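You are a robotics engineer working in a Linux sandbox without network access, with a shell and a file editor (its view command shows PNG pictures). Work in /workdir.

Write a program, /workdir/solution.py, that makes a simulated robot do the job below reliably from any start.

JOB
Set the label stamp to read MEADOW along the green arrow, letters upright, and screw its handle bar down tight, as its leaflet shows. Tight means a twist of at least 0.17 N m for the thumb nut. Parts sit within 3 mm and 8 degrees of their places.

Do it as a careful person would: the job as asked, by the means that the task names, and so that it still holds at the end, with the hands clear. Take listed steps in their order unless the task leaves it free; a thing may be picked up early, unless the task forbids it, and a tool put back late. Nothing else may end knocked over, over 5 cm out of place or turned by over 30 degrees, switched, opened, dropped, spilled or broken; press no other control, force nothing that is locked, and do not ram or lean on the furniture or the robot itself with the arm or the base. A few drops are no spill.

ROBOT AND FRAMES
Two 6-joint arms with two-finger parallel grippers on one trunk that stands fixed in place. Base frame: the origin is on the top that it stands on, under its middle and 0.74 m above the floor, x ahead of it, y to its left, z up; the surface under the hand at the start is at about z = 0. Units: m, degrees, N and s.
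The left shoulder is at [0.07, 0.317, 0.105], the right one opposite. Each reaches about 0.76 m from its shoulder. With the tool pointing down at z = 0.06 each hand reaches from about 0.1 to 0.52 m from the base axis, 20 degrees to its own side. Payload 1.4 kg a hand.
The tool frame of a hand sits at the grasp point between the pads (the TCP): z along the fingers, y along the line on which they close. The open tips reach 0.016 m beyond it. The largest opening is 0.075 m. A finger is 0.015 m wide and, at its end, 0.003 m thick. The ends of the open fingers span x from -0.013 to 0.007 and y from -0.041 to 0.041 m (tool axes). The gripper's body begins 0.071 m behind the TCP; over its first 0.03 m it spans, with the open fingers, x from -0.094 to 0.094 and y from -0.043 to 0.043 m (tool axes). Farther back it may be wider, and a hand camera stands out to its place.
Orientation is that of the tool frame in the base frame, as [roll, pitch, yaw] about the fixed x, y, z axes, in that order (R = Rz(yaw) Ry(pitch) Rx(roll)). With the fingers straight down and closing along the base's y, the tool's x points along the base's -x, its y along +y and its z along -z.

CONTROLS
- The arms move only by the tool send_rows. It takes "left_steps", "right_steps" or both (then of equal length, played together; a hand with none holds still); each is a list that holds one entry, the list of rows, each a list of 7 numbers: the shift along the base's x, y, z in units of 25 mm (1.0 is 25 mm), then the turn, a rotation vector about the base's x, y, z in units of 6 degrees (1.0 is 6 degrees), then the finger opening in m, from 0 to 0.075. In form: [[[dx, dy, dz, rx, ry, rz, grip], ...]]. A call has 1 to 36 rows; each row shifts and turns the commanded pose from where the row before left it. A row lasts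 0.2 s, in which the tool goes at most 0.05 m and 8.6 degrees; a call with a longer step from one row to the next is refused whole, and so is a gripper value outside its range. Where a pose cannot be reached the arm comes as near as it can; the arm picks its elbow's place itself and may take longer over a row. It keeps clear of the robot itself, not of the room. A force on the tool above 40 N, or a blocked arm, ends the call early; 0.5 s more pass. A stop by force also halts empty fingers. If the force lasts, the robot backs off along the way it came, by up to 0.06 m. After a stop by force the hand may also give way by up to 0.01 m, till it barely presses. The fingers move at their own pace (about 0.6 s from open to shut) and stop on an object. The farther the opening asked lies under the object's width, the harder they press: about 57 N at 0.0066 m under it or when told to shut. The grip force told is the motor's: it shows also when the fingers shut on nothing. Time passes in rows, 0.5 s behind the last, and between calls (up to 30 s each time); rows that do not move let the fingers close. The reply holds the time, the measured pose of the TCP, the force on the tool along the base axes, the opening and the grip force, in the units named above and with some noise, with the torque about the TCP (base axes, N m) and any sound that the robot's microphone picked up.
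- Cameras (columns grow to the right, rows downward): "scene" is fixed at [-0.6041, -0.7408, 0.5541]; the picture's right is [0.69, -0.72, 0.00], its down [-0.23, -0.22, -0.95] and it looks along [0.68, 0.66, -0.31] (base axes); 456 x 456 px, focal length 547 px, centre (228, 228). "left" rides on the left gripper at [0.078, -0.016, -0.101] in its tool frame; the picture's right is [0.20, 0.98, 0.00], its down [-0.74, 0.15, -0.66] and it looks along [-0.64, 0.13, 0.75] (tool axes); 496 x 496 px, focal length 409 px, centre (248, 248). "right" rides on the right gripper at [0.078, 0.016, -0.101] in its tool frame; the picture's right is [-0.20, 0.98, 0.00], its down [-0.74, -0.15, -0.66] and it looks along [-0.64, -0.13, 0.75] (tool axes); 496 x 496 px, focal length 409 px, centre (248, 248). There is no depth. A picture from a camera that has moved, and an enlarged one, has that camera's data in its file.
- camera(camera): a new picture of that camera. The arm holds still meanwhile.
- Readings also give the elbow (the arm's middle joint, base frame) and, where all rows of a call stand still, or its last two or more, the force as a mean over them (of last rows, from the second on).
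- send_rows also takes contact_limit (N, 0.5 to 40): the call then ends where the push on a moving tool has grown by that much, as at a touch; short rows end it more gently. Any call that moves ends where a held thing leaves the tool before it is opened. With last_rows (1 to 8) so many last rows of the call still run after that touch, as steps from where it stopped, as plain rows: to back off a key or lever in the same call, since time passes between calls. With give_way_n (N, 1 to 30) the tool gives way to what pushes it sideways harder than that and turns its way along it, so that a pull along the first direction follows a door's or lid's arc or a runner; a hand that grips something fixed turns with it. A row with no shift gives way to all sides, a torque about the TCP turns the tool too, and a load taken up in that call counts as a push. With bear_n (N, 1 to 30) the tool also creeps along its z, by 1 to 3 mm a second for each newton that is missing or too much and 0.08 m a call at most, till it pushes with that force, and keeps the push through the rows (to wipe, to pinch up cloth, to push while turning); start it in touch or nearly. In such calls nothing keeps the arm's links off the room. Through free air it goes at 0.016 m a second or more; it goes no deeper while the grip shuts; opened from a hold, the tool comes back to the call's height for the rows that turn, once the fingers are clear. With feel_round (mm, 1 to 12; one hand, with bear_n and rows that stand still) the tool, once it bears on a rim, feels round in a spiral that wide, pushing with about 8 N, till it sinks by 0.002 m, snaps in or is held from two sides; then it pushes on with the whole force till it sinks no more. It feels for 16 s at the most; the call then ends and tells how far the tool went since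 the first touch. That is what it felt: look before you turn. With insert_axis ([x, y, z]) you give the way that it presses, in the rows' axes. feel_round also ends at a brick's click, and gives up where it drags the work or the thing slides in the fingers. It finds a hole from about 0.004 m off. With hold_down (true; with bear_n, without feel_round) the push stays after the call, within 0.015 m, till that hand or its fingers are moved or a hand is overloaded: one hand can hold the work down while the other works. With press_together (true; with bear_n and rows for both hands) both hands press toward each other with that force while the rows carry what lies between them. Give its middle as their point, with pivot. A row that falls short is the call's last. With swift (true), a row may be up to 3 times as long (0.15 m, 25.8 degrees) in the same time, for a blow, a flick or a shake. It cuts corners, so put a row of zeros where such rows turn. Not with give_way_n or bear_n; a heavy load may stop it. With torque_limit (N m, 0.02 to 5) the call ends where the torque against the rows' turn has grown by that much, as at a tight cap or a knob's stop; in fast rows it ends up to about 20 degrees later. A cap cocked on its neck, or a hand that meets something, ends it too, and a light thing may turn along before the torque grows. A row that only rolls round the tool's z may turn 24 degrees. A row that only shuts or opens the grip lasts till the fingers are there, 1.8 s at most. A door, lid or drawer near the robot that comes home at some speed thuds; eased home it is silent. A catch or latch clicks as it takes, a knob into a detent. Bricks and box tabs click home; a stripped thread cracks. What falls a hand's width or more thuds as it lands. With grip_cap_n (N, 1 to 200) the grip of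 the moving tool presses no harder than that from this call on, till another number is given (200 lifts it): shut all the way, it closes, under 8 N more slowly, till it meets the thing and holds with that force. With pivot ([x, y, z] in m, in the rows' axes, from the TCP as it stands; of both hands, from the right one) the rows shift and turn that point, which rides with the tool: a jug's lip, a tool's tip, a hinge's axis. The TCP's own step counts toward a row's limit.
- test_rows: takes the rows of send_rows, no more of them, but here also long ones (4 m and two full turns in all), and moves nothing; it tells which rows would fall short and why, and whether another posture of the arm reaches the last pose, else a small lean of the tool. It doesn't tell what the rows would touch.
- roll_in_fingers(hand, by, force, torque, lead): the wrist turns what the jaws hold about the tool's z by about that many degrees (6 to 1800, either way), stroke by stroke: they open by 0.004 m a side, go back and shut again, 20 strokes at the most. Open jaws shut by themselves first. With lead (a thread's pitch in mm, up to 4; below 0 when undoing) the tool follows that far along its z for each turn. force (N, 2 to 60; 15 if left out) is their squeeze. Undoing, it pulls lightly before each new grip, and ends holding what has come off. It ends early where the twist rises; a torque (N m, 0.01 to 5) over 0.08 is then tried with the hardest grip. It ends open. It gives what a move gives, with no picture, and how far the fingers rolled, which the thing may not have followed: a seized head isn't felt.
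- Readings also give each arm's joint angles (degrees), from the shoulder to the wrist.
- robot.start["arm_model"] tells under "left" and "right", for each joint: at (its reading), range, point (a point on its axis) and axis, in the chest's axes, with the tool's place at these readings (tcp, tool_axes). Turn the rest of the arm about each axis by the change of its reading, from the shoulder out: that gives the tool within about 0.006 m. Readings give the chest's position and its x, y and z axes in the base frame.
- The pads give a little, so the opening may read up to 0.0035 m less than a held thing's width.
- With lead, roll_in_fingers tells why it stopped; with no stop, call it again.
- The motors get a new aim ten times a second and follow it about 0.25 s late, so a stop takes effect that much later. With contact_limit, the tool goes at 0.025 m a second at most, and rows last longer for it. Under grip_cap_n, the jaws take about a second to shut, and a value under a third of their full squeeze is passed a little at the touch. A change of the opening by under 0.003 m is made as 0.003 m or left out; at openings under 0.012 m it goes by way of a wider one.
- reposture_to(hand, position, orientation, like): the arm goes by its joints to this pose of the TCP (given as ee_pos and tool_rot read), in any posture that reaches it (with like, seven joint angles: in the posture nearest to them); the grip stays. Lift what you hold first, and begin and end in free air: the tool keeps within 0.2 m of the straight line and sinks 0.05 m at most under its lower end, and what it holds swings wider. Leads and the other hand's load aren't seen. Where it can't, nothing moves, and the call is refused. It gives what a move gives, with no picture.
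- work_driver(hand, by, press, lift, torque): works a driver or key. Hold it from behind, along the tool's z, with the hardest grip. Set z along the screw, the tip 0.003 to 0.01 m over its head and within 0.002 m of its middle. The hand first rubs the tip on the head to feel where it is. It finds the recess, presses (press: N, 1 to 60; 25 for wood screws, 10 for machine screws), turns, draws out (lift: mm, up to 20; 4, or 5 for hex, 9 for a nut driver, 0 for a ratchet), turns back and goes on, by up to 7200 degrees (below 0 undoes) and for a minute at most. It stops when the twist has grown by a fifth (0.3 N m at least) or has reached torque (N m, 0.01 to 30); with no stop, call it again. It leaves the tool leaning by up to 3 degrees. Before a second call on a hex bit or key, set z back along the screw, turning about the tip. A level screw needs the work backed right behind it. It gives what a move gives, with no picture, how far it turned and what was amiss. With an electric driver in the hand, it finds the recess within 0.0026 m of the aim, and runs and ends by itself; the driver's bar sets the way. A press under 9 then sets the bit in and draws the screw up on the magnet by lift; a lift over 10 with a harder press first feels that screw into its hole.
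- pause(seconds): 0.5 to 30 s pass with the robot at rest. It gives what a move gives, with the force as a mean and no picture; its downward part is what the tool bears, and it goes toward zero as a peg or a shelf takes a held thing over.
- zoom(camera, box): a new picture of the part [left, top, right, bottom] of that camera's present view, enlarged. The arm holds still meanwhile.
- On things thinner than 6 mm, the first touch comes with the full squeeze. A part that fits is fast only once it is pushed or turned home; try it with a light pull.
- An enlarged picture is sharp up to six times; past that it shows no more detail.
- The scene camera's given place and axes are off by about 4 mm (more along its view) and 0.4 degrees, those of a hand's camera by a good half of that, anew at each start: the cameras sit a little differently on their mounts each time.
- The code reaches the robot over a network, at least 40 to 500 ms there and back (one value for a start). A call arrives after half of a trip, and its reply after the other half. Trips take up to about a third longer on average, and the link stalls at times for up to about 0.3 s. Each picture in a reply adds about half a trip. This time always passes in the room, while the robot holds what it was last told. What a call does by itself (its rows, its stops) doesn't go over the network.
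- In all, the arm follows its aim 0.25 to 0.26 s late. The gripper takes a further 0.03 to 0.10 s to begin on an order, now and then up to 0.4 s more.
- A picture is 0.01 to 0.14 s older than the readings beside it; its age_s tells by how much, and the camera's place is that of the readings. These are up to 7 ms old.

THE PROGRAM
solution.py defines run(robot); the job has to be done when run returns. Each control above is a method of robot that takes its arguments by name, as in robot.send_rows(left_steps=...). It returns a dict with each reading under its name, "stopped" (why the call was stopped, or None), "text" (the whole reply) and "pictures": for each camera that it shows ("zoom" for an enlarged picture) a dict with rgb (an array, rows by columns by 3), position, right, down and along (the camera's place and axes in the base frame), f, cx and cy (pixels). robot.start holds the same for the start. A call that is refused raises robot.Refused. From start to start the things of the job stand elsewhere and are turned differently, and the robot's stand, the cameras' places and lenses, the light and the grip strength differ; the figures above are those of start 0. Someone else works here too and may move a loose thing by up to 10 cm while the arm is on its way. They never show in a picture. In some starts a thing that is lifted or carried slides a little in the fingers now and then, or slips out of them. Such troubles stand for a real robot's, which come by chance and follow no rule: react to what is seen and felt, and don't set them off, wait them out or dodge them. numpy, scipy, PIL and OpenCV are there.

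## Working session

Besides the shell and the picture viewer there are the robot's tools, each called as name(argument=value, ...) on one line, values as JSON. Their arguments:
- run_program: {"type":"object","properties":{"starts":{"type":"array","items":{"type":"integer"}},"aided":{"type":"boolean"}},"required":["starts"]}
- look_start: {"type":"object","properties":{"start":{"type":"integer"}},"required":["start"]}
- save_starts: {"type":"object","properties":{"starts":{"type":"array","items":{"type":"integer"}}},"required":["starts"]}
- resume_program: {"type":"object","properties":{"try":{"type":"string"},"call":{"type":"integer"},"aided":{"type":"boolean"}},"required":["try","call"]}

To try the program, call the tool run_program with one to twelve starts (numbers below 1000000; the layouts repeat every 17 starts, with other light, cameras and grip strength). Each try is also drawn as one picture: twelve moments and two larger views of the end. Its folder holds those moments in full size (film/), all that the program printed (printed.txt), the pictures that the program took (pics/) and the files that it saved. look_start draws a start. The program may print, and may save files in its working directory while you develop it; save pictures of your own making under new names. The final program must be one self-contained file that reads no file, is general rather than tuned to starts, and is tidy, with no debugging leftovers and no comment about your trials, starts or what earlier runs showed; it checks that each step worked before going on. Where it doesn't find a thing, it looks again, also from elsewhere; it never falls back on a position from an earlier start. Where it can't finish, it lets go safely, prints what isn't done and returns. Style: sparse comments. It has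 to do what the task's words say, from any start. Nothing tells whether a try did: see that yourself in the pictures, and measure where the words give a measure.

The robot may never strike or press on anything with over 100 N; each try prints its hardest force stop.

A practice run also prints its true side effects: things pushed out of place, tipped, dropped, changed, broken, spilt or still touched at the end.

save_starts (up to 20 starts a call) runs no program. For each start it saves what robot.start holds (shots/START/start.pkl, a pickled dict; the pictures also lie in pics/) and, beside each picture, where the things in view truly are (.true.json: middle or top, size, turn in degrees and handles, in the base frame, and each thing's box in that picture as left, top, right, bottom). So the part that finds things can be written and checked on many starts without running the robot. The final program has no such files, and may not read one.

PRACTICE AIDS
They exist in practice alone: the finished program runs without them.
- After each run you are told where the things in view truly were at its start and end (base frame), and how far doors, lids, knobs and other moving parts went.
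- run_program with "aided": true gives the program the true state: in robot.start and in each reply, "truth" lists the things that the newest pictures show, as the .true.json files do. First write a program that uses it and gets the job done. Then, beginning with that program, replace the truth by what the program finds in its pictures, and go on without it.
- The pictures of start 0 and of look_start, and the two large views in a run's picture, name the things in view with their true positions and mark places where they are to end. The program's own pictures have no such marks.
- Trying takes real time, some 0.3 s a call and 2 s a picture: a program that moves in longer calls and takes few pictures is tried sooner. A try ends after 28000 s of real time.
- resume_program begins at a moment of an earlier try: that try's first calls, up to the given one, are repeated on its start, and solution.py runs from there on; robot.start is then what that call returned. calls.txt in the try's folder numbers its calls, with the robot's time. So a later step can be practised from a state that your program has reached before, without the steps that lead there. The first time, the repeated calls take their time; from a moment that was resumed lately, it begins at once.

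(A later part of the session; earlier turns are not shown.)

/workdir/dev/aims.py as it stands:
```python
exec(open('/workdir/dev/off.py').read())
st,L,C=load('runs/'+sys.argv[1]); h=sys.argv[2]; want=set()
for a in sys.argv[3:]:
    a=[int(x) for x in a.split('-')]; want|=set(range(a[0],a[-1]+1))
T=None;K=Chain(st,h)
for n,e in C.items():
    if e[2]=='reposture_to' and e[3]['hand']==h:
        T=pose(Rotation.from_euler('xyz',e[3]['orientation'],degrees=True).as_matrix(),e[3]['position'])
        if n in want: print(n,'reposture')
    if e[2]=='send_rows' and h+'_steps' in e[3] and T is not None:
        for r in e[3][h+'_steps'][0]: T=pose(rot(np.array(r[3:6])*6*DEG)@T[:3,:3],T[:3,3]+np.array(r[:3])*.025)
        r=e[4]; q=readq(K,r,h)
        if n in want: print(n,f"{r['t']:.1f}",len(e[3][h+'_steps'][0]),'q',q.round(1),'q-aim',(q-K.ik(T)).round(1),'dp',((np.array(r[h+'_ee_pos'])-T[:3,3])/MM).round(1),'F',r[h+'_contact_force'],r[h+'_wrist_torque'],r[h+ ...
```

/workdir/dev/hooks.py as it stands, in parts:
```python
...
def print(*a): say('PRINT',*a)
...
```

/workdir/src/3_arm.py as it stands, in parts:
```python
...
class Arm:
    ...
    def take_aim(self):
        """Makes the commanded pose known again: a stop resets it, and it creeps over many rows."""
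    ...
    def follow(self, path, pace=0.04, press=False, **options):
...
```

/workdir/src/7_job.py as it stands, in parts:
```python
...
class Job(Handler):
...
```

```bash
cd /workdir; cat build.sh; cat > dev/x9.py <<'E'
def run(robot):
    job=Job(robot)
    for arm in job.arms:
        out=[]
        arm.take_aim()
        b=20*arm.side
        arm.follow([[arm.q[0],-10,5,-8,0,0],[b,-10,5,-8,0,0]])
        for q1,q2,q3,r in ((-10,5,-2,0),(0,-28,-2,0),(0,-45,-2,0),(0,-58,-2,0),(0,-58,-12,0),(20,-58,-12,40),(20,-58,-2,40),(20,-45,-2,40),(20,-28,-2,40),(-10,5,-2,0)):
            arm.follow([[b,q1,q2,q3,0,r]])
            out.append(f"({q1},{q2},{q3}):{arm.q[1]-q1:.1f},{arm.q[2]-q2:.1f},{arm.q[3]-q3:.1f}")
        builtins.print(arm.hand,arm.chain.high[3].round(1),' '.join(out))
E
./build.sh x9
```

```text
#!/bin/bash
cd /workdir; if [ -z "$1" ]; then cat src/[0-9]_*.py > solution.py; else cat src/[0-9]_*.py dev/hooks.py dev/truth.py dev/$1.py > solution.py; fi; python3 -m py_compile solution.py && wc -l solution.py
1908 solution.py
```

run_program(starts=[64,41,62], aided=true)

```text
start 64: the program crashed; ended at 4 s after 2 calls; force stops 0; side effects: none; picture: runs/022_start64/film.png
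truly, at the start (base frame, m): letter block middle [0.436, 0.177, 0.017], turned 23.0 degrees; letter block middle [0.162, 0.075, 0.017], turned 53.0 degrees; letter block middle [0.528, 0.117, 0.017], turned 20.0 degrees; letter block middle [0.421, -0.113, 0.017], turned -14.0 degrees; letter block middle [0.275, 0.034, 0.017], turned -44.0 degrees; letter block middle [0.27, -0.013, 0.017], turned -109.0 degrees; handle bar middle [0.189, -0.49, 0.032], turned 45.0 degrees; thumb nut middle [0.204, -0.011, 0.007], turned -175.0 degrees; thumb nut middle [0.199, -0.351, 0.007], turned -93.0 degrees; letter holder middle [0.337, 0.155, 0.009], turned -90.0 degrees; stamp frame middle [0.352, -0.09, 0.044], turned -90.0 degrees; stamp leaflet middle [0.631, -0.149, 0.133], turned -86.0 degrees; toy lantern middle [0.242, -0.661, 0.049], turned -90.0 degrees; toadstool stem middle [0.242, -0.703, 0.033], turned -90.0 degrees
truly, at the end (base frame, m): letter block middle [0.436, 0.177, 0.017], turned 23.0 degrees; letter block middle [0.162, 0.075, 0.017], turned 53.0 degrees; letter block middle [0.528, 0.117, 0.017], turned 20.0 degrees; letter block middle [0.421, -0.113, 0.017], turned -14.0 degrees; letter block middle [0.275, 0.034, 0.017], turned -44.0 degrees; letter block middle [0.27, -0.013, 0.017], turned -109.0 degrees; handle bar middle [0.189, -0.49, 0.032], turned 45.0 degrees; thumb nut middle [0.204, -0.011, 0.007], turned -175.0 degrees; thumb nut middle [0.199, -0.351, 0.007], turned -93.0 degrees; stamp frame middle [0.352, -0.09, 0.044], turned -90.0 degrees; stamp leaflet middle [0.631, -0.149, 0.133], turned -86.0 degrees; letter holder middle [0.337, 0.155, 0.009], turned -90.0 degrees; toy lantern middle [0.242, -0.661, 0.049], turned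 -90.0 degrees; toadstool stem middle [0.242, -0.703, 0.033], turned -90.0 degrees
Traceback (most recent call last):
  File "solution.py", line 1904, in run
    arm.follow([[arm.q[0],-10,5,-8,0,0],[b,-10,5,-8,0,0]])
    ~~~~~~~~~~^^^^^^^^^^^^^^^^^^^^^^^^^^^^^^^^^^^^^^^^^^^^
  File "solution.py", line 1826, in g
    if after: after(s,r,st,*a,**k)
              ~~~~~^^^^^^^^^^^^^^^
  File "solution.py", line 1843, in _fa
    def _fa(s,r,st,path,*a,**k): LOG.append(('follow',RB[0].n,s.hand,st,np.array(path[-1]),s.q.copy(),a,k,s.lag.copy()))
                                                      ^^^^^^^
AttributeError: 'NoneType' object has no attribute 'n'

start 41: the program crashed; ended at 5 s after 2 calls; force stops 0; side effects: none; picture: runs/022_start41/film.png
truly, at the start (base frame, m): letter block middle [0.445, -0.011, 0.017], turned 63.0 degrees; letter block middle [0.276, -0.081, 0.017], turned -127.0 degrees; letter block middle [0.366, 0.279, 0.017], turned 11.0 degrees; letter block middle [0.203, 0.071, 0.017], turned 158.0 degrees; letter block middle [0.163, -0.069, 0.017], turned 23.0 degrees; handle bar middle [0.196, -0.2, 0.032], turned -19.0 degrees; thumb nut middle [0.432, -0.184, 0.007], turned -36.0 degrees; thumb nut middle [0.366, -0.358, 0.007], turned -108.0 degrees; letter holder middle [0.337, 0.155, 0.009], turned -90.0 degrees; stamp frame middle [0.352, -0.09, 0.044], turned -90.0 degrees; stamp leaflet middle [0.608, -0.058, 0.133], turned -80.0 degrees; toy lantern middle [0.242, -0.661, 0.049], turned -90.0 degrees; plant feed carton middle [0.392, 0.715, 0.01], turned -82.0 degrees; coir tablet middle [0.317, 0.72, 0.01], turned -90.0 degrees
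truly, at the end (base frame, m): letter block middle [0.445, -0.011, 0.017], turned 63.0 degrees; letter block middle [0.276, -0.081, 0.017], turned -127.0 degrees; letter block middle [0.366, 0.279, 0.017], turned 11.0 degrees; letter block middle [0.203, 0.071, 0.017], turned 158.0 degrees; letter block middle [0.163, -0.069, 0.017], turned 23.0 degrees; handle bar middle [0.196, -0.2, 0.032], turned -19.0 degrees; thumb nut middle [0.432, -0.184, 0.007], turned -36.0 degrees; thumb nut middle [0.366, -0.358, 0.007], turned -108.0 degrees; stamp frame middle [0.352, -0.09, 0.044], turned -90.0 degrees; letter holder middle [0.337, 0.155, 0.009], turned -90.0 degrees; stamp leaflet middle [0.608, -0.058, 0.133], turned -80.0 degrees; coir tablet middle [0.317, 0.72, 0.01], turned -90.0 degrees; toy lantern middle [0.242, -0.661, 0.049], turned -90.0 degrees; plant feed carton middle [0.392, 0.715, 0.01], turned -82.0 degrees
Traceback (most recent call last):
  File "solution.py", line 1904, in run
    arm.follow([[arm.q[0],-10,5,-8,0,0],[b,-10,5,-8,0,0]])
    ~~~~~~~~~~^^^^^^^^^^^^^^^^^^^^^^^^^^^^^^^^^^^^^^^^^^^^
  File "solution.py", line 1826, in g
    if after: after(s,r,st,*a,**k)
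              ~~~~~^^^^^^^^^^^^^^^
  File "solution.py", line 1843, in _fa
    def _fa(s,r,st,path,*a,**k): LOG.append(('follow',RB[0].n,s.hand,st,np.array(path[-1]),s.q.copy(),a,k,s.lag.copy()))
                                                      ^^^^^^^
AttributeError: 'NoneType' object has no attribute 'n'

start 62: the program crashed; ended at 4 s after 2 calls; force stops 0; side effects: none; picture: runs/022_start62/film.png
truly, at the start (base frame, m): letter block middle [0.136, 0.234, 0.017], turned 4.0 degrees; letter block middle [0.492, 0.084, 0.017], turned -109.0 degrees; letter block middle [0.458, 0.25, 0.017], turned 3.0 degrees; letter block middle [0.435, 0.43, 0.017], turned -5.0 degrees; letter block middle [0.254, 0.138, 0.017], turned 23.0 degrees; letter block middle [0.224, -0.008, 0.017], turned 31.0 degrees; handle bar middle [0.223, -0.195, 0.032], turned -19.0 degrees; thumb nut middle [0.452, -0.027, 0.007], turned 178.0 degrees; thumb nut middle [0.379, -0.114, 0.007], turned -32.0 degrees; letter holder middle [0.337, 0.305, 0.009], turned -90.0 degrees; stamp frame middle [0.352, 0.06, 0.044], turned -90.0 degrees; toy lantern middle [0.242, -0.511, 0.049], turned -90.0 degrees; toadstool cap middle [0.332, -0.54, 0.01], turned -90.0 degrees; toadstool stem middle [0.242, -0.553, 0.033], turned -90.0 degrees; toadstool stem middle [0.242, -0.595, 0.033], turned -90.0 degrees; peg holder middle [0.242, -0.595, 0.01], turned -90.0 degrees
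truly, at the end (base frame, m): letter block middle [0.136, 0.234, 0.017], turned 4.0 degrees; letter block middle [0.492, 0.084, 0.017], turned -109.0 degrees; letter block middle [0.458, 0.25, 0.017], turned 3.0 degrees; letter block middle [0.435, 0.43, 0.017], turned -5.0 degrees; letter block middle [0.254, 0.138, 0.017], turned 23.0 degrees; letter block middle [0.224, -0.008, 0.017], turned 31.0 degrees; handle bar middle [0.223, -0.195, 0.032], turned -19.0 degrees; thumb nut middle [0.452, -0.027, 0.007], turned 178.0 degrees; thumb nut middle [0.379, -0.114, 0.007], turned -32.0 degrees; letter holder middle [0.337, 0.305, 0.009], turned -90.0 degrees; toy lantern middle [0.242, -0.511, 0.049], turned -90.0 degrees; toadstool cap middle [0.332, -0.54, 0.01], turned -90.0 degrees; toadstool stem middle [0.242, -0.553, 0.033], turned -90.0 degrees; toadstool stem middle [0.242, -0.595, 0.033], turned -90.0 degrees; peg holder middle [0.242, -0.595, 0.01], turned -90.0 degrees; stamp frame middle [0.352, 0.06, 0.044], turned -90.0 degrees
Traceback (most recent call last):
  File "solution.py", line 1904, in run
    arm.follow([[arm.q[0],-10,5,-8,0,0],[b,-10,5,-8,0,0]])
    ~~~~~~~~~~^^^^^^^^^^^^^^^^^^^^^^^^^^^^^^^^^^^^^^^^^^^^
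  File "solution.py", line 1826, in g
    if after: after(s,r,st,*a,**k)
              ~~~~~^^^^^^^^^^^^^^^
  File "solution.py", line 1843, in _fa
    def _fa(s,r,st,path,*a,**k): LOG.append(('follow',RB[0].n,s.hand,st,np.array(path[-1]),s.q.copy(),a,k,s.lag.copy()))
                                                      ^^^^^^^
AttributeError: 'NoneType' object has no attribute 'n'
```

```bash
cd /workdir; sed -i 's/    job=Job(robot)/    robot=Proxy(robot); job=Job(robot)/' dev/x9.py; ./build.sh x9
```

```text
1908 solution.py
```

run_program(starts=[64,41], aided=true)

```text
start 64: the program ran to its end; ended at 51 s after 24 calls; force stops 0; side effects: none; picture: runs/023_start64/film.png
truly, at the start (base frame, m): letter block middle [0.436, 0.177, 0.017], turned 23.0 degrees; letter block middle [0.162, 0.075, 0.017], turned 53.0 degrees; letter block middle [0.528, 0.117, 0.017], turned 20.0 degrees; letter block middle [0.421, -0.113, 0.017], turned -14.0 degrees; letter block middle [0.275, 0.034, 0.017], turned -44.0 degrees; letter block middle [0.27, -0.013, 0.017], turned -109.0 degrees; handle bar middle [0.189, -0.49, 0.032], turned 45.0 degrees; thumb nut middle [0.204, -0.011, 0.007], turned -175.0 degrees; thumb nut middle [0.199, -0.351, 0.007], turned -93.0 degrees; letter holder middle [0.337, 0.155, 0.009], turned -90.0 degrees; stamp frame middle [0.352, -0.09, 0.044], turned -90.0 degrees; stamp leaflet middle [0.631, -0.149, 0.133], turned -86.0 degrees; toy lantern middle [0.242, -0.661, 0.049], turned -90.0 degrees; toadstool stem middle [0.242, -0.703, 0.033], turned -90.0 degrees
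truly, at the end (base frame, m): letter block middle [0.436, 0.177, 0.017], turned 23.0 degrees; letter block middle [0.162, 0.075, 0.017], turned 53.0 degrees; letter block middle [0.528, 0.117, 0.017], turned 20.0 degrees; letter block middle [0.421, -0.113, 0.017], turned -14.0 degrees; letter block middle [0.275, 0.034, 0.017], turned -44.0 degrees; letter block middle [0.27, -0.013, 0.017], turned -109.0 degrees; handle bar middle [0.189, -0.49, 0.032], turned 45.0 degrees; thumb nut middle [0.204, -0.011, 0.007], turned -175.0 degrees; thumb nut middle [0.199, -0.351, 0.007], turned -93.0 degrees; letter holder middle [0.337, 0.155, 0.009], turned -90.0 degrees; toy lantern middle [0.242, -0.661, 0.049], turned -90.0 degrees; stamp frame middle [0.352, -0.09, 0.044], turned -90.0 degrees; toadstool stem middle [0.242, -0.703, 0.033], turned -90.0 degrees; toadstool cap middle [0.332, -0.69, 0.01], turned -90.0 degrees; toadstool stem middle [0.242, -0.745, 0.033], turned -90.0 degrees; peg holder middle [0.242, -0.745, 0.01], turned -90.0 degrees
left -2.0 (-10,5,-2):0.4,0.2,-1.9 (0,-28,-2):0.3,0.3,-3.0 (0,-45,-2):-0.4,-0.1,-2.4 (0,-58,-2):0.7,-0.5,-1.1 (0,-58,-12):-0.8,0.7,0.8 (20,-58,-12):-1.3,1.6,-1.5 (20,-58,-2):-1.1,2.1,-6.2 (20,-45,-2):0.5,-0.4,-5.6 (20,-28,-2):-0.5,1.3,-5.0 (-10,5,-2):-0.7,-0.0,-2.0
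right -2.0 (-10,5,-2):0.5,0.2,-0.9 (0,-28,-2):0.1,0.4,-0.4 (0,-45,-2):-0.8,0.1,-0.9 (0,-58,-2):0.8,-0.7,-0.9 (0,-58,-12):1.1,-3.1,2.4 (20,-58,-12):-0.3,2.3,-0.8 (20,-58,-2):0.4,-0.3,-1.4 (20,-45,-2):-0.3,0.1,-0.9 (20,-28,-2):0.4,-0.2,-0.8 (-10,5,-2):-0.5,-0.2,-0.8

start 41: the program ran to its end; ended at 51 s after 24 calls; force stops 0; side effects: none; picture: runs/023_start41/film.png
truly, at the start (base frame, m): letter block middle [0.445, -0.011, 0.017], turned 63.0 degrees; letter block middle [0.276, -0.081, 0.017], turned -127.0 degrees; letter block middle [0.366, 0.279, 0.017], turned 11.0 degrees; letter block middle [0.203, 0.071, 0.017], turned 158.0 degrees; letter block middle [0.163, -0.069, 0.017], turned 23.0 degrees; handle bar middle [0.196, -0.2, 0.032], turned -19.0 degrees; thumb nut middle [0.432, -0.184, 0.007], turned -36.0 degrees; thumb nut middle [0.366, -0.358, 0.007], turned -108.0 degrees; letter holder middle [0.337, 0.155, 0.009], turned -90.0 degrees; stamp frame middle [0.352, -0.09, 0.044], turned -90.0 degrees; stamp leaflet middle [0.608, -0.058, 0.133], turned -80.0 degrees; toy lantern middle [0.242, -0.661, 0.049], turned -90.0 degrees; plant feed carton middle [0.392, 0.715, 0.01], turned -82.0 degrees; coir tablet middle [0.317, 0.72, 0.01], turned -90.0 degrees
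truly, at the end (base frame, m): letter block middle [0.445, -0.011, 0.017], turned 63.0 degrees; letter block middle [0.276, -0.081, 0.017], turned -127.0 degrees; letter block middle [0.366, 0.279, 0.017], turned 11.0 degrees; letter block middle [0.203, 0.071, 0.017], turned 158.0 degrees; letter block middle [0.163, -0.069, 0.017], turned 23.0 degrees; handle bar middle [0.196, -0.2, 0.032], turned -19.0 degrees; thumb nut middle [0.432, -0.184, 0.007], turned -36.0 degrees; thumb nut middle [0.366, -0.358, 0.007], turned -108.0 degrees; letter holder middle [0.337, 0.155, 0.009], turned -90.0 degrees; toy lantern middle [0.242, -0.661, 0.049], turned -90.0 degrees; stamp frame middle [0.352, -0.09, 0.044], turned -90.0 degrees; toadstool cap middle [0.332, -0.69, 0.01], turned -90.0 degrees; charcoal carton middle [0.237, 0.715, 0.01], turned -96.0 degrees; coir tablet middle [0.317, 0.72, 0.01], turned -90.0 degrees; moss tin middle [0.157, 0.715, 0.01], turned -70.0 degrees; peg holder middle [0.242, -0.745, 0.01], turned -90.0 degrees
left -2.0 (-10,5,-2):0.2,0.1,-0.9 (0,-28,-2):0.5,-0.5,-1.4 (0,-45,-2):-0.8,0.3,-1.0 (0,-58,-2):0.6,-0.3,-0.2 (0,-58,-12):-1.2,1.5,-0.2 (20,-58,-12):0.8,0.6,0.5 (20,-58,-2):-1.2,1.0,-3.8 (20,-45,-2):-0.4,1.2,-3.8 (20,-28,-2):0.0,0.6,-3.0 (-10,5,-2):-0.8,0.1,-0.8
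right -2.0 (-10,5,-2):0.6,-0.1,-0.9 (0,-28,-2):0.4,0.2,-0.7 (0,-45,-2):-0.6,-0.5,-0.6 (0,-58,-2):0.6,0.2,-0.6 (0,-58,-12):0.2,-0.2,1.2 (20,-58,-12):0.1,0.0,0.3 (20,-58,-2):-0.5,0.4,-1.2 (20,-45,-2):-0.1,1.2,-1.0 (20,-28,-2):-0.1,0.9,-0.9 (-10,5,-2):-0.7,0.2,-0.6
```

```bash
cd /workdir; python3 dev/aims.py 021_start62 right 720-732 738-747 757-768| cut -c1-200; ls dev
```

```text
720 1247.2 9 q [ 45.   39.8 -28.2 -13.    1.6  16.9] q-aim [ 0.1  0.3  0.1 -0.2 -0.1 -0.6] dp [-0.5  0.6 -2.7] F [0.3, -0.1, 0.2] [-0.03, 0.01, -0.04] 0.0421 
721 reposture
724 1250.0 4 q [ 45.1  39.3 -28.7 -12.8   1.5  17.3] q-aim [ 0.   0.1 -0.1  0.1 -0.1  0. ] dp [ 0.2 -0.2 -0.2] F [1.3, 1.7, 0.6] [0.01, -0.03, 0.0] 0.0421 
725 1251.4 4 q [ 45.1  39.7 -28.2 -12.9   1.6  17.3] q-aim [ 0.   0.4  0.3 -0.  -0.1  0. ] dp [-0.8 -1.1 -4.1] F [0.1, -1.1, 0.0] [-0.02, 0.02, -0.02] 0.0421 
726 1252.5 2 q [ 45.1  39.7 -28.3 -12.9   1.6  17.3] q-aim [ 0.   0.5  0.3  0.  -0.1 -0. ] dp [-0.9 -0.9 -4. ] F [-0.1, -0.6, 0.7] [0.02, -0.05, 0.04] 0.0238 
727 1253.5 2 q [ 44.8  39.6 -28.  -12.9   1.7  17. ] q-aim [ 0.6 -1.3  1.6 -0.9  0.1  3. ] dp [-2.3  0.5  2.5] F [-3.3, -3.2, 0.1] [0.05, -0.09, 0.36] 0.0238 
729 1255.5 2 q [ 44.7  39.7 -28.2 -12.8   1.7  15.5] q-aim [ 0.6 -1.3  1.5 -0.8  0.1  3.3] dp [-2.5  0.4  2.5] F [-3.3, -3.8, -0.5] [0.1, -0.11, 0.37] 0.0238 
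731 1258.0 2 q [ 44.7  39.7 -28.2 -13.    1.7  15.3] q-aim [ 0.6 -1.4  1.5 -0.9  0.   3.1] dp [-2.3  1.1  2.9] F [-0.2, 1.0, 0.2] [-0.02, -0.01, -0.02] 0.0417 
738 1265.1 8 q [ 45.1  40.  -28.6 -12.8   1.8  17.7] q-aim [-0.   0.5 -0.3  0.1  0.1  0.2] dp [ 0.6  0.4 -2.1] F [1.4, 2.3, -0.4] [0.0, 0.01, 0.01] 0.0417 
739 reposture
742 1267.6 2 q [ 45.   40.1 -28.7 -12.7   1.9  17.7] q-aim [-0.1  0.1 -0.1  0.1  0.1 -0. ] dp [ 0.1 -0.4 -0.3] F [-0.3, 0.0, -1.0] [0.11, -0.02, 0.02] 0.0238 
743 1268.5 2 q [ 44.8  40.  -28.4 -12.8   1.9  17.2] q-aim [ 0.6 -1.4  1.6 -0.9  0.1  2.9] dp [-2.4  0.5  2.5] F [-5.1, -3.0, -0.1] [0.08, -0.11, 0.34] 0.0238 
744 1269.5 2 q [ 44.6  40.1 -28.6 -12.6   2.   16.1] q-aim [ 0.6 -1.4  1.6 -0.8  0.1  3.5] dp [-2.6  0.4  2.6] F [-3.4, -4.9, -0.1] [0.16, -0.09, 0.44] 0.0238 
746 1271.9 2 q [ 44.7  40.2 -28.9 -12.6   2.   15.8] q-aim [ 0.6 -1.2  1.3 -0.7  0.1  3.3] dp [-2.3  1.2  3. ] F [0.9, 1.6, -0.2] [0.02, -0.01, -0.02] 0.0417 
757 1281.9 4 q [ 45.   39.5 -28.8 -12.9   1.7  17.6] q-aim [ 0.   0.3 -0.2  0.  -0.   0.1] dp [ 0.3  0.4 -1.1] F [0.1, 0.0, 0.9] [0.01, -0.03, -0.03] 0.0417 
758 1283.2 4 q [ 44.9  39.5 -28.9 -12.3   2.   17.7] q-aim [ 0.   0.3  0.   0.2 -0.1  0.1] dp [-0.4 -0.9 -2.2] F [-0.2, 0.2, 0.8] [-0.03, -0.01, 0.0] 0.0417 
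759 1284.6 4 q [ 45.   39.4 -27.5 -13.3   1.7  17.2] q-aim [ 0.   0.1  1.  -0.4 -0.1 -0.3] dp [-1.7 -1.6 -4.9] F [-0.9, -0.8, -0.5] [0.01, -0.01, 0.0] 0.0417 
760 1286.0 4 q [ 45.2  39.5 -27.7 -13.3   1.3  17.5] q-aim [ 0.1  0.4  0.   0.4 -0.   0.2] dp [-1.6 -1.1 -2.6] F [1.2, 0.2, 0.6] [0.01, 0.03, 0.02] 0.0417 
761 1287.3 4 q [ 45.2  39.4 -27.6 -14.    1.1  17. ] q-aim [ 0.   0.2  0.4 -0.4 -0.1 -0.3] dp [-0.4  0.1 -3.3] F [-1.1, -1.2, -1.0] [0.03, -0.02, -0.01] 0.0417 
762 1288.7 4 q [ 45.   39.5 -28.2 -13.1   1.7  17.6] q-aim [ 0.   0.2  0.4 -0.2  0.1  0. ] dp [-0.6 -0.3 -2.9] F [-1.3, -1.4, -0.2] [-0.02, -0.03, 0.0] 0.0417 
763 1289.8 2 q [ 45.   39.4 -28.2 -13.1   1.7  17.6] q-aim [ 0.   0.1  0.4 -0.2  0.1 -0. ] dp [-0.9 -0.3 -2.8] F [-1.2, -0.8, 0.1] [0.04, -0.07, 0.04] 0.0234 
764 1290.8 2 q [ 44.9  39.4 -28.  -13.2   1.7  17.2] q-aim [ 0.7 -1.3  1.4 -0.9 -0.   2.9] dp [-2.3  1.5  2.7] F [-1.1, -0.7, -0.5] [0.0, -0.03, 0.35] 0.0234 
765 1291.8 2 q [ 44.8  39.5 -28.3 -13.2   1.7  16.1] q-aim [ 0.7 -1.3  1.3 -0.9 -0.   3.7] dp [-1.9  1.6  2.8] F [-2.0, -1.3, 0.3] [-0.11, 0.06, 0.47] 0.0234 
767 1294.0 2 q [ 44.4  39.6 -28.4 -13.    1.7  13.2] q-aim [ 0.4 -1.2  1.3 -0.7  0.   0.8] dp [-2.3  0.5  2.9] F [-3.0, -2.8, -1.4] [0.03, -0.02, 0.05] 0.0425 
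768 1295.2 2 q [ 44.3  39.5 -28.2 -13.    1.7  13.3] q-aim [ 0.3 -1.3  1.4 -0.8  0.   0.8] dp [-2.5  0.2  2.9] F [-2.7, -3.2, -1.2] [0.0, 0.01, 0.03] 0.0585 
a2.py
aims.py
base.py
cal.py
dbg.py
drift.py
e1.py
e2.py
e3.py
e4.py
fol.py
geo.py
hooks.py
k2.py
kin.py
layouts.py
off.py
old_models.py
src_v1
stat.py
stray.py
t_find.py
t_hold.py
truth.py
v2.py
x1.py
x2.py
x3.py
x4.py
x5.py
x6.py
x7.py
x8.py
x9.py
```

```bash
cd /workdir; cat dev/layouts.py | head -40; cat /tmp/sub.py; ls /tmp/*.py; ls shots
```

```text
import json,pickle,glob
import numpy as np
out={}
for s in range(17):
    T=[]
    for f in ('scene','left','right'):
        for t in json.load(open(f'shots/{s}/pics/000_{f}.true.json'))['things']:
            if not any(u['name']==t['name'] and u['centre']==t['centre'] for u in T): T.append(t)
    out[s]=T; n=[t['name'] for t in T]
    print(s,[n.count(k) for k in('letter block','thumb nut','handle bar','stamp frame','letter holder','stamp leaflet')])
def sub(f,a,b,n=1):
    p=f if '/' in f else '/workdir/src/'+f
    s=open(p).read(); assert s.count(a)>=1,(f,a); open(p,'w').write(s.replace(a,b) if n==0 else s.replace(a,b,n))
/tmp/a.py
/tmp/h.py
/tmp/l.py
/tmp/p.py
/tmp/p1.py
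/tmp/p2.py
/tmp/p3.py
/tmp/sub.py
/tmp/t.py
0
1
10
11
12
13
14
15
16
2
3
4
5
6
7
8
9
```

```bash
cd /workdir; cat src/1_vision.py src/2_models.py
```

```text
# ---------------------------------------------------------------- fitting shapes to pictures

ANY, BRIGHT, GREEN = np.zeros(3), np.ones(3) / 3 ** 0.5, np.array([-0.85, 0.1, -0.5])


class Solid:
    """A convex body, from points in mm."""

    def __init__(self, *points):
        self.points = np.vstack(points) * MM
        self.planes = np.unique(ConvexHull(self.points).equations.round(7), axis=0)

    def outside(self, point):
        return (self.planes @ np.r_[point, 1]).max() > 0

    def hides(self, eye, P, grow):
        n, d = self.planes[:, :3], self.planes[:, 3] - grow
        b = (P - eye) @ n.T
        b[np.abs(b) < 1e-12] = 1e-12
        t = -(n @ eye + d) / b
        enter, leave = np.where(b < 0, t, -np.inf).max(1), np.where(b > 0, t, np.inf).min(1)
        return (enter < leave) & (enter < 1) & (leave > 0)


class Shape:
    """Edges, in mm. A row holds point, tangent, the colour of the left side, weight, face normal and rounding."""

    def __init__(self, *solids):
        self.rows, self.solids, self.riders = np.zeros((0, 14)), list(solids), {}

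    def add(self, P, t, colour=ANY, weight=1.0, facing=(0, 0, 0), radius=0.0):
        for r in (radius, -radius) if radius else (0,):
            rest = np.tile(np.r_[colour, weight, facing, r * MM], (len(P), 1))
            self.rows = np.vstack([self.rows, np.c_[P * MM, np.broadcast_to(t, P.shape), rest]])

    def line(self, a, b, step, trim=0.8, **look):
        a, b = np.array(a, float), np.array(b, float)
        size = norm(b - a)
        trim = min(trim, size / 3)
        n = max(1, round((size - 2 * trim) / step))
        t = (b - a) / size
        self.add(a + np.outer(trim + (np.arange(n) + 0.5) / n * (size - 2 * trim), t), t, **look)

    def loop(self, points, step, **look):
        for a, b in zip(points, np.roll(points, -1, 0)):
            self.line(a, b, step, **look)

    def circle(self, r, z, x=0.0, n=32, **look):
        P = ring(r, z, x, n)
        self.add(P, np.cross(EZ, P - [x, 0, z]) / r, **look)

    def box(self, x, y, low, high, r, step, **look):
        """A box with rounded edges, of which only the outline shows reliably."""
        core = corners((r - x, x - r), (r - y, y - r), (low + r, high - r))
        out = np.sign(core - core.mean(0))
        for i, j in ((i, i + bit) for i in range(8) for bit in (1, 2, 4) if not i & bit):
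            self.line(core[i], core[j], step, radius=r, facing=(out[i] + out[j]) / 8 ** 0.5, **look)
        self.solids.append(Solid(*[core + r * out * np.maximum(e, 0.4) for e in np.eye(3)]))

    def outline(self, eye):
        """The rows moved out to where their rounding is grazed; those that face away get no weight."""
        rows = self.rows.copy()
        t, facing, r, sight = rows[:, 3:6], rows[:, 10:13], rows[:, 13:14], eye - rows[:, :3]
        sight /= norm(sight)[:, None]
        side = np.cross(t, sight)
        steep = norm(side)
        side /= steep[:, None] + 1e-9
        k = np.clip(r / (norm(eye - rows[:, :3]) * steep + 1e-9)[:, None], -1, 1)
        out = side * np.sqrt(1 - k * k) + k * np.cross(side, t)
        rows[:, :3] += r * out
        shown = np.where(r[:, 0], (np.sign(r) * out * facing).sum(1) > 0.62, (sight * facing).sum(1) > 0.25)
        rows[:, 9] *= (shown | ~facing.any(1)) & (steep > 0.2)
        return rows

    def visible(self, X, blockers=()):
        """The rows seen with the shape at X in the camera; blockers are (solid, its pose in the camera, margin)."""
        eye = inv(X)[:3, 3]
        rows = self.outline(eye)
        rows = rows[rows[:, 9] > 0]
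        for solid in self.solids:
            rows = rows[~solid.hides(eye, rows[:, :3], -0.25 * MM)]
        riders = [(solid, X @ place, 0.7 * MM) for shape, place in self.riders.items() for solid in shape.solids]
        for solid, Y, margin in (*riders, *blockers):
            Z = inv(Y)
            rows = rows[~solid.hides(Z[:3, 3], carry(Z @ X, rows[:, :3]), margin)]
        return rows


class View:
    def __init__(self, picture):
        self.rgb = np.asarray(picture["rgb"])
        self.f, self.c = picture["f"], np.array([picture["cx"], picture["cy"]]) - 0.5
        self.size = np.array(self.rgb.shape[1::-1])
        u, _, v = np.linalg.svd(np.array([picture["right"], picture["down"], picture["along"]], float).T)
        self.told = pose(u @ v, picture["position"])
        self.img = cv2.GaussianBlur(self.rgb.astype(np.float32), (0, 0), 0.7)
        self.gain = np.clip(110 / np.median(self.img.max(2)), 0.8, 2.0)
        self.blockers = []

    def project(self, P):
        return self.c + self.f * P[..., :2] / np.maximum(P[..., 2:], 1e-4)

    def ray(self, uv):
        d = np.r_[(uv - self.c) / self.f, 1]
        return d / norm(d)

    def inside(self, uv, border=0):
        return ((uv > border) & (uv < self.size - 1 - border)).all(-1)

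    def sample(self, uv, img=None):
        img = self.img if img is None else img
        return cv2.remap(img, np.float32(uv), None, cv2.INTER_LINEAR, borderMode=cv2.BORDER_REPLICATE)

    def edges(self, shape, X):
        rows = shape.visible(X, self.blockers)
        P = carry(X, rows[:, :3])
        uv = self.project(P)
        t = self.project(P + rows[:, 3:6] @ X[:3, :3].T * 1e-4) - uv
        t /= norm(t)[:, None] + 1e-12
        ok = self.inside(uv, 3) & (P[:, 2] > 0.02)
        return rows[ok], uv[ok], np.c_[t[ok, 1], -t[ok, 0]]

    def measure(self, rows, uv, n, reach):
        """How far along its normal each edge lies in the picture, and how clear it is."""
        line = uv[:, None] + np.arange(-reach - 2, reach + 3)[:, None] * n[:, None]
        t = 1.3 * (n[:, ::-1] * [1, -1])[:, None]
        profile = (self.sample(line) + self.sample(line + t) + self.sample(line - t)) / 3 * self.gain
        ahead, behind = profile[:, 2:], profile[:, :-2]
        g = (ahead - behind) / np.sqrt((ahead + behind).mean(2, keepdims=True) / 200 + 0.15)
        colour, tint = rows[:, None, 6:9], g - g.mean(2, keepdims=True)
        g = np.where(colour.any(2), (g * colour).sum(2), np.sqrt((g ** 2).sum(2) + 2 * (tint ** 2).sum(2)))
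        s = np.arange(-reach, reach + 1)
        a, b, c = g[:, :-2], g[:, 1:-1], g[:, 2:]
        merit = ((b >= a) & (b > c) & (b > 8)) * np.sqrt(np.abs(b)) * np.exp(-0.5 * (s / (0.7 * reach)) ** 2)
        i, k = np.arange(len(g)), merit.argmax(1)
        a, b, c, found = a[i, k], b[i, k], c[i, k], merit[i, k] > 0
        return found * (s[k] + 0.5 * (c - a) / np.maximum(2 * b - a - c, 1e-3)), found * np.clip(b / 30, 0, 1)


class Fit:
    """The pose X in the camera at which a shape best matches the edges, given a prior pose and its covariance."""

    def __init__(self, views, shape, X, prior, spread, reaches=(6, 4, 3, 2, 2)):
        self.views, self.X, self.share, self.count, hold = views, X, 0.0, 0, np.linalg.inv(spread)
        for reach in reaches:
            found = []
            for view in views:
                rows, uv, n = view.edges(shape, self.X)
                if len(rows):
                    offset, clear = view.measure(rows, uv, n, reach)
                    found.append((view, rows, uv + offset[:, None] * n, n, clear))
            self.count = sum(f[1][:, 9].sum() for f in found)
            if self.count < 12:
                self.share = 0.0
                return
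            for scale in (0.5, 0.35, 0.25):
                self.weigh(found, scale * reach + 0.2)
                self.X = nudge(self.X, np.linalg.solve(self.info + hold, self.pull - hold @ gap(prior, self.X)))
        self.weigh(found, 0.7)

    def weigh(self, found, scale):
        self.info, self.pull, votes = np.zeros((6, 6)), np.zeros(6), []
        for view, rows, target, n, clear in found:
            P = carry(self.X, rows[:, :3])
            e = ((target - view.project(P)) * n).sum(1)
            zoom = view.f / P[:, 2]
            d = np.c_[n, -(n * P[:, :2]).sum(1) / P[:, 2]] * zoom[:, None] @ self.X[:3, :3]
            J = np.c_[d, np.cross(rows[:, :3], d)]
            noise = np.hypot(0.3, 0.15 * MM * zoom)
            # Neighbouring edges err alike, so all of them count as only a few.
            w = clear * rows[:, 9] / (1 + (e / (scale + noise - 0.3)) ** 2) ** 2 / noise ** 2 * 16 / max(self.count, 60)
            self.info += (J.T * w) @ J
            self.pull += J.T @ (w * e)
            votes.append([(clear > 0.3) & (np.abs(e) < 0.6 + 1.5 * noise), rows[:, 9], rows[:, 6:9].any(1)])
        met, weight, printed = np.hstack(votes)
        self.share = met @ weight / self.count
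        if printed.sum() > 34:
            self.share = min(self.share, 0.1 + np.average(met, weights=weight * printed))

    def spin(self, angle):
        A = np.kron(np.eye(2), rz(angle))
        self.X, self.info, self.pull = self.X @ pose(rz(angle)), A.T @ self.info @ A, A.T @ self.pull


def slide(view, shape, poses, reach):
    """Swings each pose across the picture to where its edges match best. Gives (score, pose), the best first."""
    reach = int(min(reach, 150))
    step = max(1, round(reach / 14))
    blur = cv2.GaussianBlur(view.img, (0, 0), 0.8 * step)
    gx, gy = (cv2.Sobel(blur, -1, *order) * view.gain * max(step, 1.5) / 4 for order in ((1, 0), (0, 1)))
    s = np.arange(-(reach // step), reach // step + 1) * step
    grid = np.stack(np.meshgrid(s, s), -1).reshape(-1, 2)
    results = []
    for X in poses:
        rows, uv, n = view.edges(shape, X)
        if len(rows) < 12:
            continue
        pick = np.linspace(0, len(rows) - 1, min(len(rows), 160)).astype(int)
        rows, uv, n = rows[pick], uv[pick], np.float32(n[pick])
        at = uv[:, None] + grid
        g = view.sample(at, gx) * n[:, :1, None] + view.sample(at, gy) * n[:, 1:, None]
        colour = rows[:, None, 6:9]
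        g = np.where(colour.any(2), (g * colour).sum(2), norm(g)) * view.inside(at)
        score = rows[:, 9] @ np.tanh(g / 45) / (rows[:, 9].sum() + 4)
        swing = np.cross(view.ray(uv.mean(0)), view.ray(uv.mean(0) + grid[score.argmax()]))
        results.append((score.max(), pose(rot(swing)) @ X))
    return sorted(results, key=lambda r: -r[0])


# ---------------------------------------------------------------- the parts, in mm

WORD = "MEADOW"
PLATE_TOP, POCKET_PITCH, STUD_X, COLLAR_TOP, STUD_TOP = 28.0, 22.0, 85.0, 17.3, 43.25
SHANK, BLOCK_TOP, BAR_THICK, NUT_TOP = 17.05, 34.0, 12.0, 14.0
TIP = 16 * MM * EZ

# A hue is a complex number: red against blue, and green against both; 0 is grey.
HUES = {"M": 0.81 - 0.37j, "E": 0.9 + 0.42j, "A": -0.77 + 0.01j, "D": 0.92 + 0.1j, "O": -0.06 + 0.55j,
        "W": -0.23 - 0.43j, "brass": 1.12 + 0.4j, "wood": 0.3 + 0.045j, "table": 0.165j}

# Moves that leave a thing looking much the same.
TWINS = {"block": [pose(rz(a)) for a in range(0, 360, 90)], "nut": [shift(), about(9.15 * MM * EZ, rx(180))],
         "frame": [pose(rz(a), k * POCKET_PITCH * MM * EX) for a in (0, 180) for k in (-1, 0, 1)],
         "bar": [shift()], "holder": [shift()]}

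# How much smaller a letter is on the front face, and its outlines on the top face with the ink to their left.
GLYPHS = {
    "M": (0.94, [[-6.1, -3.5, -3.75, -3.5, -3.9, 5.85, -1.05, -3.5, 0.9, -3.5, 3.75, 5.8, 3.6, -3.5, 5.95, -3.5,
                  5.95, 8.35, 2.55, 8.35, -0.05, -0.15, -2.7, 8.35, -6.1, 8.35]]),
    "E": (0.79, [[-5.45, -4.55, 5.95, -4.55, 5.95, -2.45, -2.6, -2.45, -2.6, 1.5, 4.95, 1.5, 4.95, 3.6, -2.6, 3.6,
                  -2.6, 7.35, 5.55, 7.35, 5.55, 9.5, -5.45, 9.5]]),
    "A": (0.85, [[-6.85, -4.4, -3.9, -4.4, -2.65, -0.9, 2.45, -0.9, 3.65, -4.4, 6.6, -4.4, 1.6, 9.3, -1.85, 9.3],
                 [-2.0, 1.3, -0.1, 6.9, 1.75, 1.3]]),
    "D": (0.84, [[-5.95, -4.4, 0.55, -4.4, 3.3, -3.65, 5.6, -1.2, 6.45, 2.55, 5.6, 6.3, 3.2, 8.6, 0.05, 9.35, -5.95, 9.3],
                 [-3.0, -2.1, -3.0, 7.05, 0.25, 7.0, 2.55, 5.8, 3.5, 2.55, 2.5, -0.85, 0.4, -2.1]]),
    "O": (0.87, [[6.45, 2.35, 6.05, 5.05, 4.75, 7.25, 2.6, 8.6, 0, 9.0, -2.7, 8.6, -4.85, 7.3, -6.15, 5.1, -6.5, 2.35,
                  -6.05, -0.35, -4.75, -2.5, -2.6, -3.8, 0, -4.15, 2.55, -3.75, 4.65, -2.45, 6.0, -0.3],
                 [3.65, 2.4, 3.2, 0, 1.95, -1.5, 0, -2.0, -2.0, -1.5, -3.3, 0, -3.75, 2.4, -3.35, 4.8, -2.05, 6.35,
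                  0, 6.85, 2.0, 6.35, 3.25, 4.75]]),
    "W": (0.95, [[-4.5, -2.75, -1.85, -2.75, -0.05, 5.2, 1.7, -2.75, 4.4, -2.75, 7.1, 7.65, 4.75, 7.65, 3.05, -0.5,
                  1.3, 7.65, -1.3, 7.65, -3.1, -0.5, -4.85, 7.65, -7.2, 7.65]]),
}


def block_shape(letter):
    s = Shape(Solid(corners((-8.07, 8.07), (-8.07, 8.07), (3, SHANK)), rect(-6.8, 6.8, -6.8, 6.8, 0)))
    s.box(10, 12, SHANK, BLOCK_TOP, 0.75, 2)
    s.loop(rect(-8.07, 8.07, -8.07, 8.07, 3), 2, weight=0.5)
    for x, y, _ in rect(-8.07, 8.07, -8.07, 8.07, 0):
        s.line((x, y, 3), (x, y, SHANK), 2)
    ink, bold = (-BRIGHT, -0.07) if letter == "E" else (BRIGHT, 0.07)
    smaller, outlines = GLYPHS[letter]
    for outline in outlines:
        u, v = np.reshape(outline, (-1, 2)).T
        s.loop(np.c_[u, v, 0 * u + BLOCK_TOP], 2, colour=ink, facing=EZ)
        s.loop(np.c_[u * smaller - 0.1, 0 * u - 12, 25.2 + (v - 2.35) * smaller], 2, colour=ink, facing=-EY)
    s.loop(rect(-6.88 - bold, 6.88 + bold, -9.22 - bold, -7.22 + bold, BLOCK_TOP), 1.2, colour=ink, facing=EZ)
    return s


def nut_shape():
    s = Shape(Solid(ring(12.1, 4.3, n=32), ring(12.1, NUT_TOP, n=32)), Solid(ring(7.55, 0, n=32), ring(7.55, 4.3, n=32)))
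    s.circle(12, NUT_TOP, n=48)
    s.circle(12.25, 4.35, n=48, weight=0.6)
    s.circle(7.55, 0, n=24)
    s.circle(3.3, NUT_TOP, n=24, facing=EZ)
    s.circle(3.3, 0, n=24, facing=-EZ)
    s.line((0, 0, 4.3), (0, 0, NUT_TOP), 1.5, radius=12.3, weight=0.6)
    s.line((0, 0, 0), (0, 0, 4.3), 1.5, radius=7.55)
    return s


def bar_shape():
    s = Shape(Solid(corners((-100, 100), (-14, 14), (0, BAR_THICK))), Solid(ring(10.8, BAR_THICK), ring(8, 34)),
              Solid(ring(9, 34, n=24), ring(14.8, 42, n=24), ring(14.8, 56, n=24), ring(8, 63.8, n=24)))
    s.loop(rect(-100, 100, -13.97, 13.97, BAR_THICK - 0.15), 4, facing=EZ)
    s.loop(rect(-100, 100, -13.97, 13.97, 0.2), 4)
    for x, y, _ in rect(-100, 100, -13.97, 13.97, 0):
        s.line((x, y, 0), (x, y, BAR_THICK), 3)
    for x in (-STUD_X, STUD_X):
        s.circle(4.75, BAR_THICK - 0.1, x, 16, weight=0.5, facing=EZ)
        s.circle(3.5, BAR_THICK - 1.2, x, 16, colour=-BRIGHT, facing=EZ)
    s.circle(10.85, BAR_THICK, n=24)
    s.line((0, 0, 43), (0, 0, 55), 2, radius=14.8)
    s.line((0, 0, 23), (0, 0, 29), 2, radius=8.3)
    return s


def frame_shape():
    studs = [Solid(ring(r, 0, x), ring(r, z, x)) for x in (-STUD_X, STUD_X) for r, z in ((7, COLLAR_TOP), (3, STUD_TOP))]
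    s = Shape(Solid(corners((-112, 112), (-34, 34), (-PLATE_TOP, -2))),
              Solid(corners((-132, 132), (-12, 12), (-PLATE_TOP, -20))), *studs)
    s.loop(rect(-100, 100, -22.1, 22.1, 0), 4, colour=BRIGHT, facing=EZ)
    for i in range(len(WORD)):
        x = (i - 2.5) * POCKET_PITCH
        inner, outer = rect(x - 8.27, x + 8.27, -8.27, 8.27, -1.33), rect(x - 9.5, x + 9.5, -9.5, 9.5, 0)
        for k in range(4):
            a, b = inner[k - 1], inner[k]
            chamfer = (np.cross(EZ, b - a) / norm(b - a) + 0.6 * EZ) / 1.17
            s.line(a, b, 3, trim=2, colour=-BRIGHT, weight=0.4 if k % 2 else 1.0, facing=chamfer)
            s.line(outer[k - 1], outer[k], 4, trim=2, weight=0.3 if k % 2 else 0.6, facing=EZ)
    s.loop([(56.05, -21.15, 0), (65.1, -16.75, 0), (56.05, -12.35, 0)], 1.5, colour=GREEN, facing=EZ)
    s.line((-64, -17.73, 0), (54, -17.73, 0), 5, colour=GREEN, facing=EZ)
    s.line((54, -15.71, 0), (-64, -15.71, 0), 5, colour=GREEN, facing=EZ)
    for x in (-STUD_X, STUD_X):
        s.line((x, 0, 0), (x, 0, COLLAR_TOP), 3, radius=7)
        s.line((x, 0, COLLAR_TOP), (x, 0, STUD_TOP - 1), 3, radius=3)
        s.circle(7, COLLAR_TOP, x, 20, weight=0.5)
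        s.circle(7, 0, x, 20, weight=0.5)
        s.circle(2, STUD_TOP, x, 8, weight=0.5)
    return s


def holder_shape():
    s = Shape(Solid(corners((-78, 78), (-58, 58), (0, 18))))
    s.loop(rect(-78, 78, -58, 58, 18), 5, facing=EZ)
    s.loop(rect(-78, 78, -58, 58, 0), 5)
    return s


def leaflet_shape():
    """The origin lies in the middle of the sheet's foot; it leans back along y."""
    return Shape(*[Solid(corners((-212, 212), (y, 193), (0, 2 * y + 15))) for y in range(0, 132, 8)])


def fingers_shape(opening):
    s = Shape()
    profile = ((2.15, 15), (4.94, 0), (6.51, -10), (10.32, -20), (18.81, -40))
    for side in (-1, 1):
        y = opening / MM / 2
        for (y0, z0), (y1, z1) in zip(profile, profile[1:]):
            s.line((7.29, side * (y + y0), z0), (7.29, side * (y + y1), z1), 1.5, trim=0.3)
        s.line((-5.7, side * (y - 0.58), 13), (-35.45, side * (y + 0.91), -20), 1.5)
        s.line((5, side * y, 16), (-3, side * y, 16), 1.5)
        s.line((6.29, side * (y + 0.6), 16), (6.29, side * (y + 2), 16), 0.3, trim=0, weight=2)
    return s


def gripper_solids(opening):
    y = opening / MM / 2
    finger = np.r_[corners((-5, 7.3), (y, y + 2), (16,)), corners((-94, 7.3), (y, y + 25), (-62,))]
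    return [Solid(finger), Solid(finger * [1, -1, 1]), Solid(corners((-94, 12), (-60, 60), (-95, -62)))]


def gripper_points(opening, camera):
    """Points on the fingers and points on the rest of the hand, in the tool's frame."""
    y, fingers = opening / MM / 2, []
    for z in (16, 10, 4, -4, -14, -26, -40, -55):
        thick = np.interp(-z, (-16, 10, 55), (2, 6.5, 23))
        back = np.interp(-z, (-16, 0, 62), (-6, -20, -90))
        for x in np.linspace(back, 7.3, int((7.3 - back) / 10) + 2):
            fingers += [(x, side * (y + t), z) for side in (-1, 1) for t in (0, thick)]
    half = max(43, y + 23)
    body = np.r_[corners(np.linspace(-94, 10, 6), np.linspace(-half, half, 6), (-62,)),
                 corners((-94, -42, 10), (-half, 0, half), (-95,)), ring(35, -140, -44, 8), ring(60, -200, -44, 12),
                 corners((-14, 14), (-14, 14), (-18, 8)) + camera / MM, np.linspace((10, 0, -105), camera / MM, 4)]
    return np.array(fingers) * MM, body * MM
```

```bash
cd /workdir; head -30 /tmp/p.py /tmp/l.py /tmp/p3.py | cut -c1-200; cat dev/truth.py | head -40
```

```text
==> /tmp/p.py <==
exec(open('/tmp/sub.py').read())
sub('0_base.py','from collections import Counter','import re\nfrom collections import Counter')
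sub('0_base.py','''        self.points = np.array(points)
''','''        self.low[2] = max(self.low[2], -62)  # a straighter elbow no longer holds its aim
        self.points = np.array(points)
''')
# riders
sub('3_arm.py','''        for i in np.r_[arm.part, thing.part]:''','''        for i in np.r_[arm.part, thing.part, thing.carrier.part if thing.carrier else slice(0)]:''')
s=open('src/3_arm.py').read()
a=s.index('    @property\n    def seat'); b=s.index('    def rests(self)')
s=s[:a]+'''    @property
    def pose(self):
        d, X = self.belief.x[self.part], self.carrier.pose @ self.home if self.carrier else self.home
        return pose(rot(d[3:]) @ X[:3, :3], X[:3, 3] + d[:3])

    @property
    def seat(self):
        return inv(self.carrier.pose) @ self.pose

    @property
    def centre(self):
        return carry(self.pose, self.middle)

    def put(self, X, across, turn, height=0.2 * MM, tilt=0.1, carrier=None):
        """Gives the thing a pose and its doubts; with a carrier, in the carrier's frame."""
        self.lose(self.last)
        self.home, self.carrier = X, carrier
        self.belief.fade(self.part, 0, [across, across, height, tilt * DEG, tilt * DEG, turn * DEG])
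        if carrier:
            carrier.shape.riders[self.shape] = X

==> /tmp/l.py <==
import json,glob,numpy as np
for s in range(17):
    T=[]
    for f in ('scene','left','right'):
        for t in json.load(open(f'shots/{s}/pics/000_{f}.true.json'))['things']:
            if not any(u['name']==t['name'] and u['centre']==t['centre'] for u in T): T.append(t)
    own=('letter block','thumb nut','handle bar','stamp frame','letter holder','stamp leaflet')
    f=[t for t in T if t['name']=='stamp frame']
    print(s,'frame',[(np.round(t['centre'][:2],2).tolist(),round(t['yaw'])) for t in f],'|',[(t['name'],np.round(t['centre'],2).tolist(),round(t['size'][2],2)) for t in T if t['name'] not in own and n

==> /tmp/p3.py <==
exec(open('/tmp/sub.py').read())
s=open('src/5_world.py').read()
a=s.index('    def check_hold'); b=s.index('    def check_grip')
s=s[:a]+'''    def check_hold(self, arm, sure=True):
        """Measures how the load sits in the fingers, and gives the pictures."""
        thing, views = arm.load, [arm.see()]
        self.check_grip(arm)
        X = inv(arm.mount) @ arm.hold
        if thing.kind != "bar":
            views.append(self.close_up(arm, views[0], carry(X, thing.middle), thing.radius + 0.016))
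        self.screen(arm, views, thing, carry(arm.tool() @ arm.hold, thing.middle))
        across, spread = arm.hold[1, :3], np.zeros((6, 6))
        spread[:3, :3] = (5 * MM) ** 2 * (np.eye(3) - 0.97 * np.outer(across, across))
        spread[3:, 3:] = (3 * DEG) ** 2 * (np.eye(3) + 8 * np.outer(across, across))

        def worth(fit):
            distance, angle = apart(X, fit.X)
            return fit.share - 0.18 * (distance > 3 * MM or angle > 5) - 0.2 * (fit.count < 30)

        fits = [Fit(views[-1:], thing.shape, X, X, spread, reaches) for reaches in ((3, 2, 2), (9, 6, 4, 3, 2, 2))]
        if max(fit.share for fit in fits) < 0.88:
            swings = [inv(arm.mount) @ about(TIP / 2, ry(a) @ rz(b)) @ arm.hold
                      for a in range(-40, 41, 5) for b in ((0, -4, 4, -8, 8) if thing.kind == "bar" else (0,))]
            starts = slide(views[-1], thing.shape, swings, 0.1 * views[-1].f)
            fits += [Fit(views[-1:], thing.shape, Y, Y, spread, (14, 9, 6, 4, 3, 2, 2)) for _, Y in starts[:5]]
        fit = max(fits, key=worth)
        if worth(fit) > 0.62:
            arm.hold = arm.mount @ fit.X
        elif sure:
            raise Setback(f"cannot see how the {thing.name} is held")
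def from_truth(job,T):
    by=lambda n:[t for t in T if t['name']==n]
    P=lambda t,z=0:pose(rz(t['yaw']),[*t['centre'][:2],z])
    job.frame.put(P(by('stamp frame')[0],PLATE_TOP*MM),3*MM,1)
    job.holder.put(P(by('letter holder')[0]),3*MM,1)
    job.leaflet.put(P(by('stamp leaflet')[0])@shift(y=-.0965),3*MM,1)
    job.bar.put(P(by('handle bar')[0]),3*MM,1)
    for b,t in zip(job.blocks,by('letter block')): b.put(P(t),3*MM,1)
    for b,t in zip(job.nuts,by('thumb nut')): b.put(P(t),3*MM,1)
def calib(job):
    for arm in job.arms:
        m=arm.mount; say('mount',arm.find_mount(),g6(gap(m,arm.mount)))
    for arm in job.arms[::-1]:
        job.use(arm)
        az=bearing(job.frame.centre-arm.chain.base); d=norm((job.frame.centre-arm.chain.base)[:2])
        for da,roll,sh in ((0,0,15),(12,-45,20),(-12,45,20)):
            q=np.array([az+da,sh,-10,-15,0,roll*0.0+(-da*3)]); job.travel(arm,arm.tool(q))
            v=arm.see()
            for t in (job.frame,*job.parts):
                uv=v.project(carry(inv(arm.camera()),t.centre))
                if v.inside(uv,30) and uv[1]<260: job.sight(arm,t,[v] if t.radius>.05 else [job.close_up(arm,v,carry(inv(arm.camera()),t.centre),.06)])
        say(arm.hand,job.belief.x[arm.part][:18])
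```

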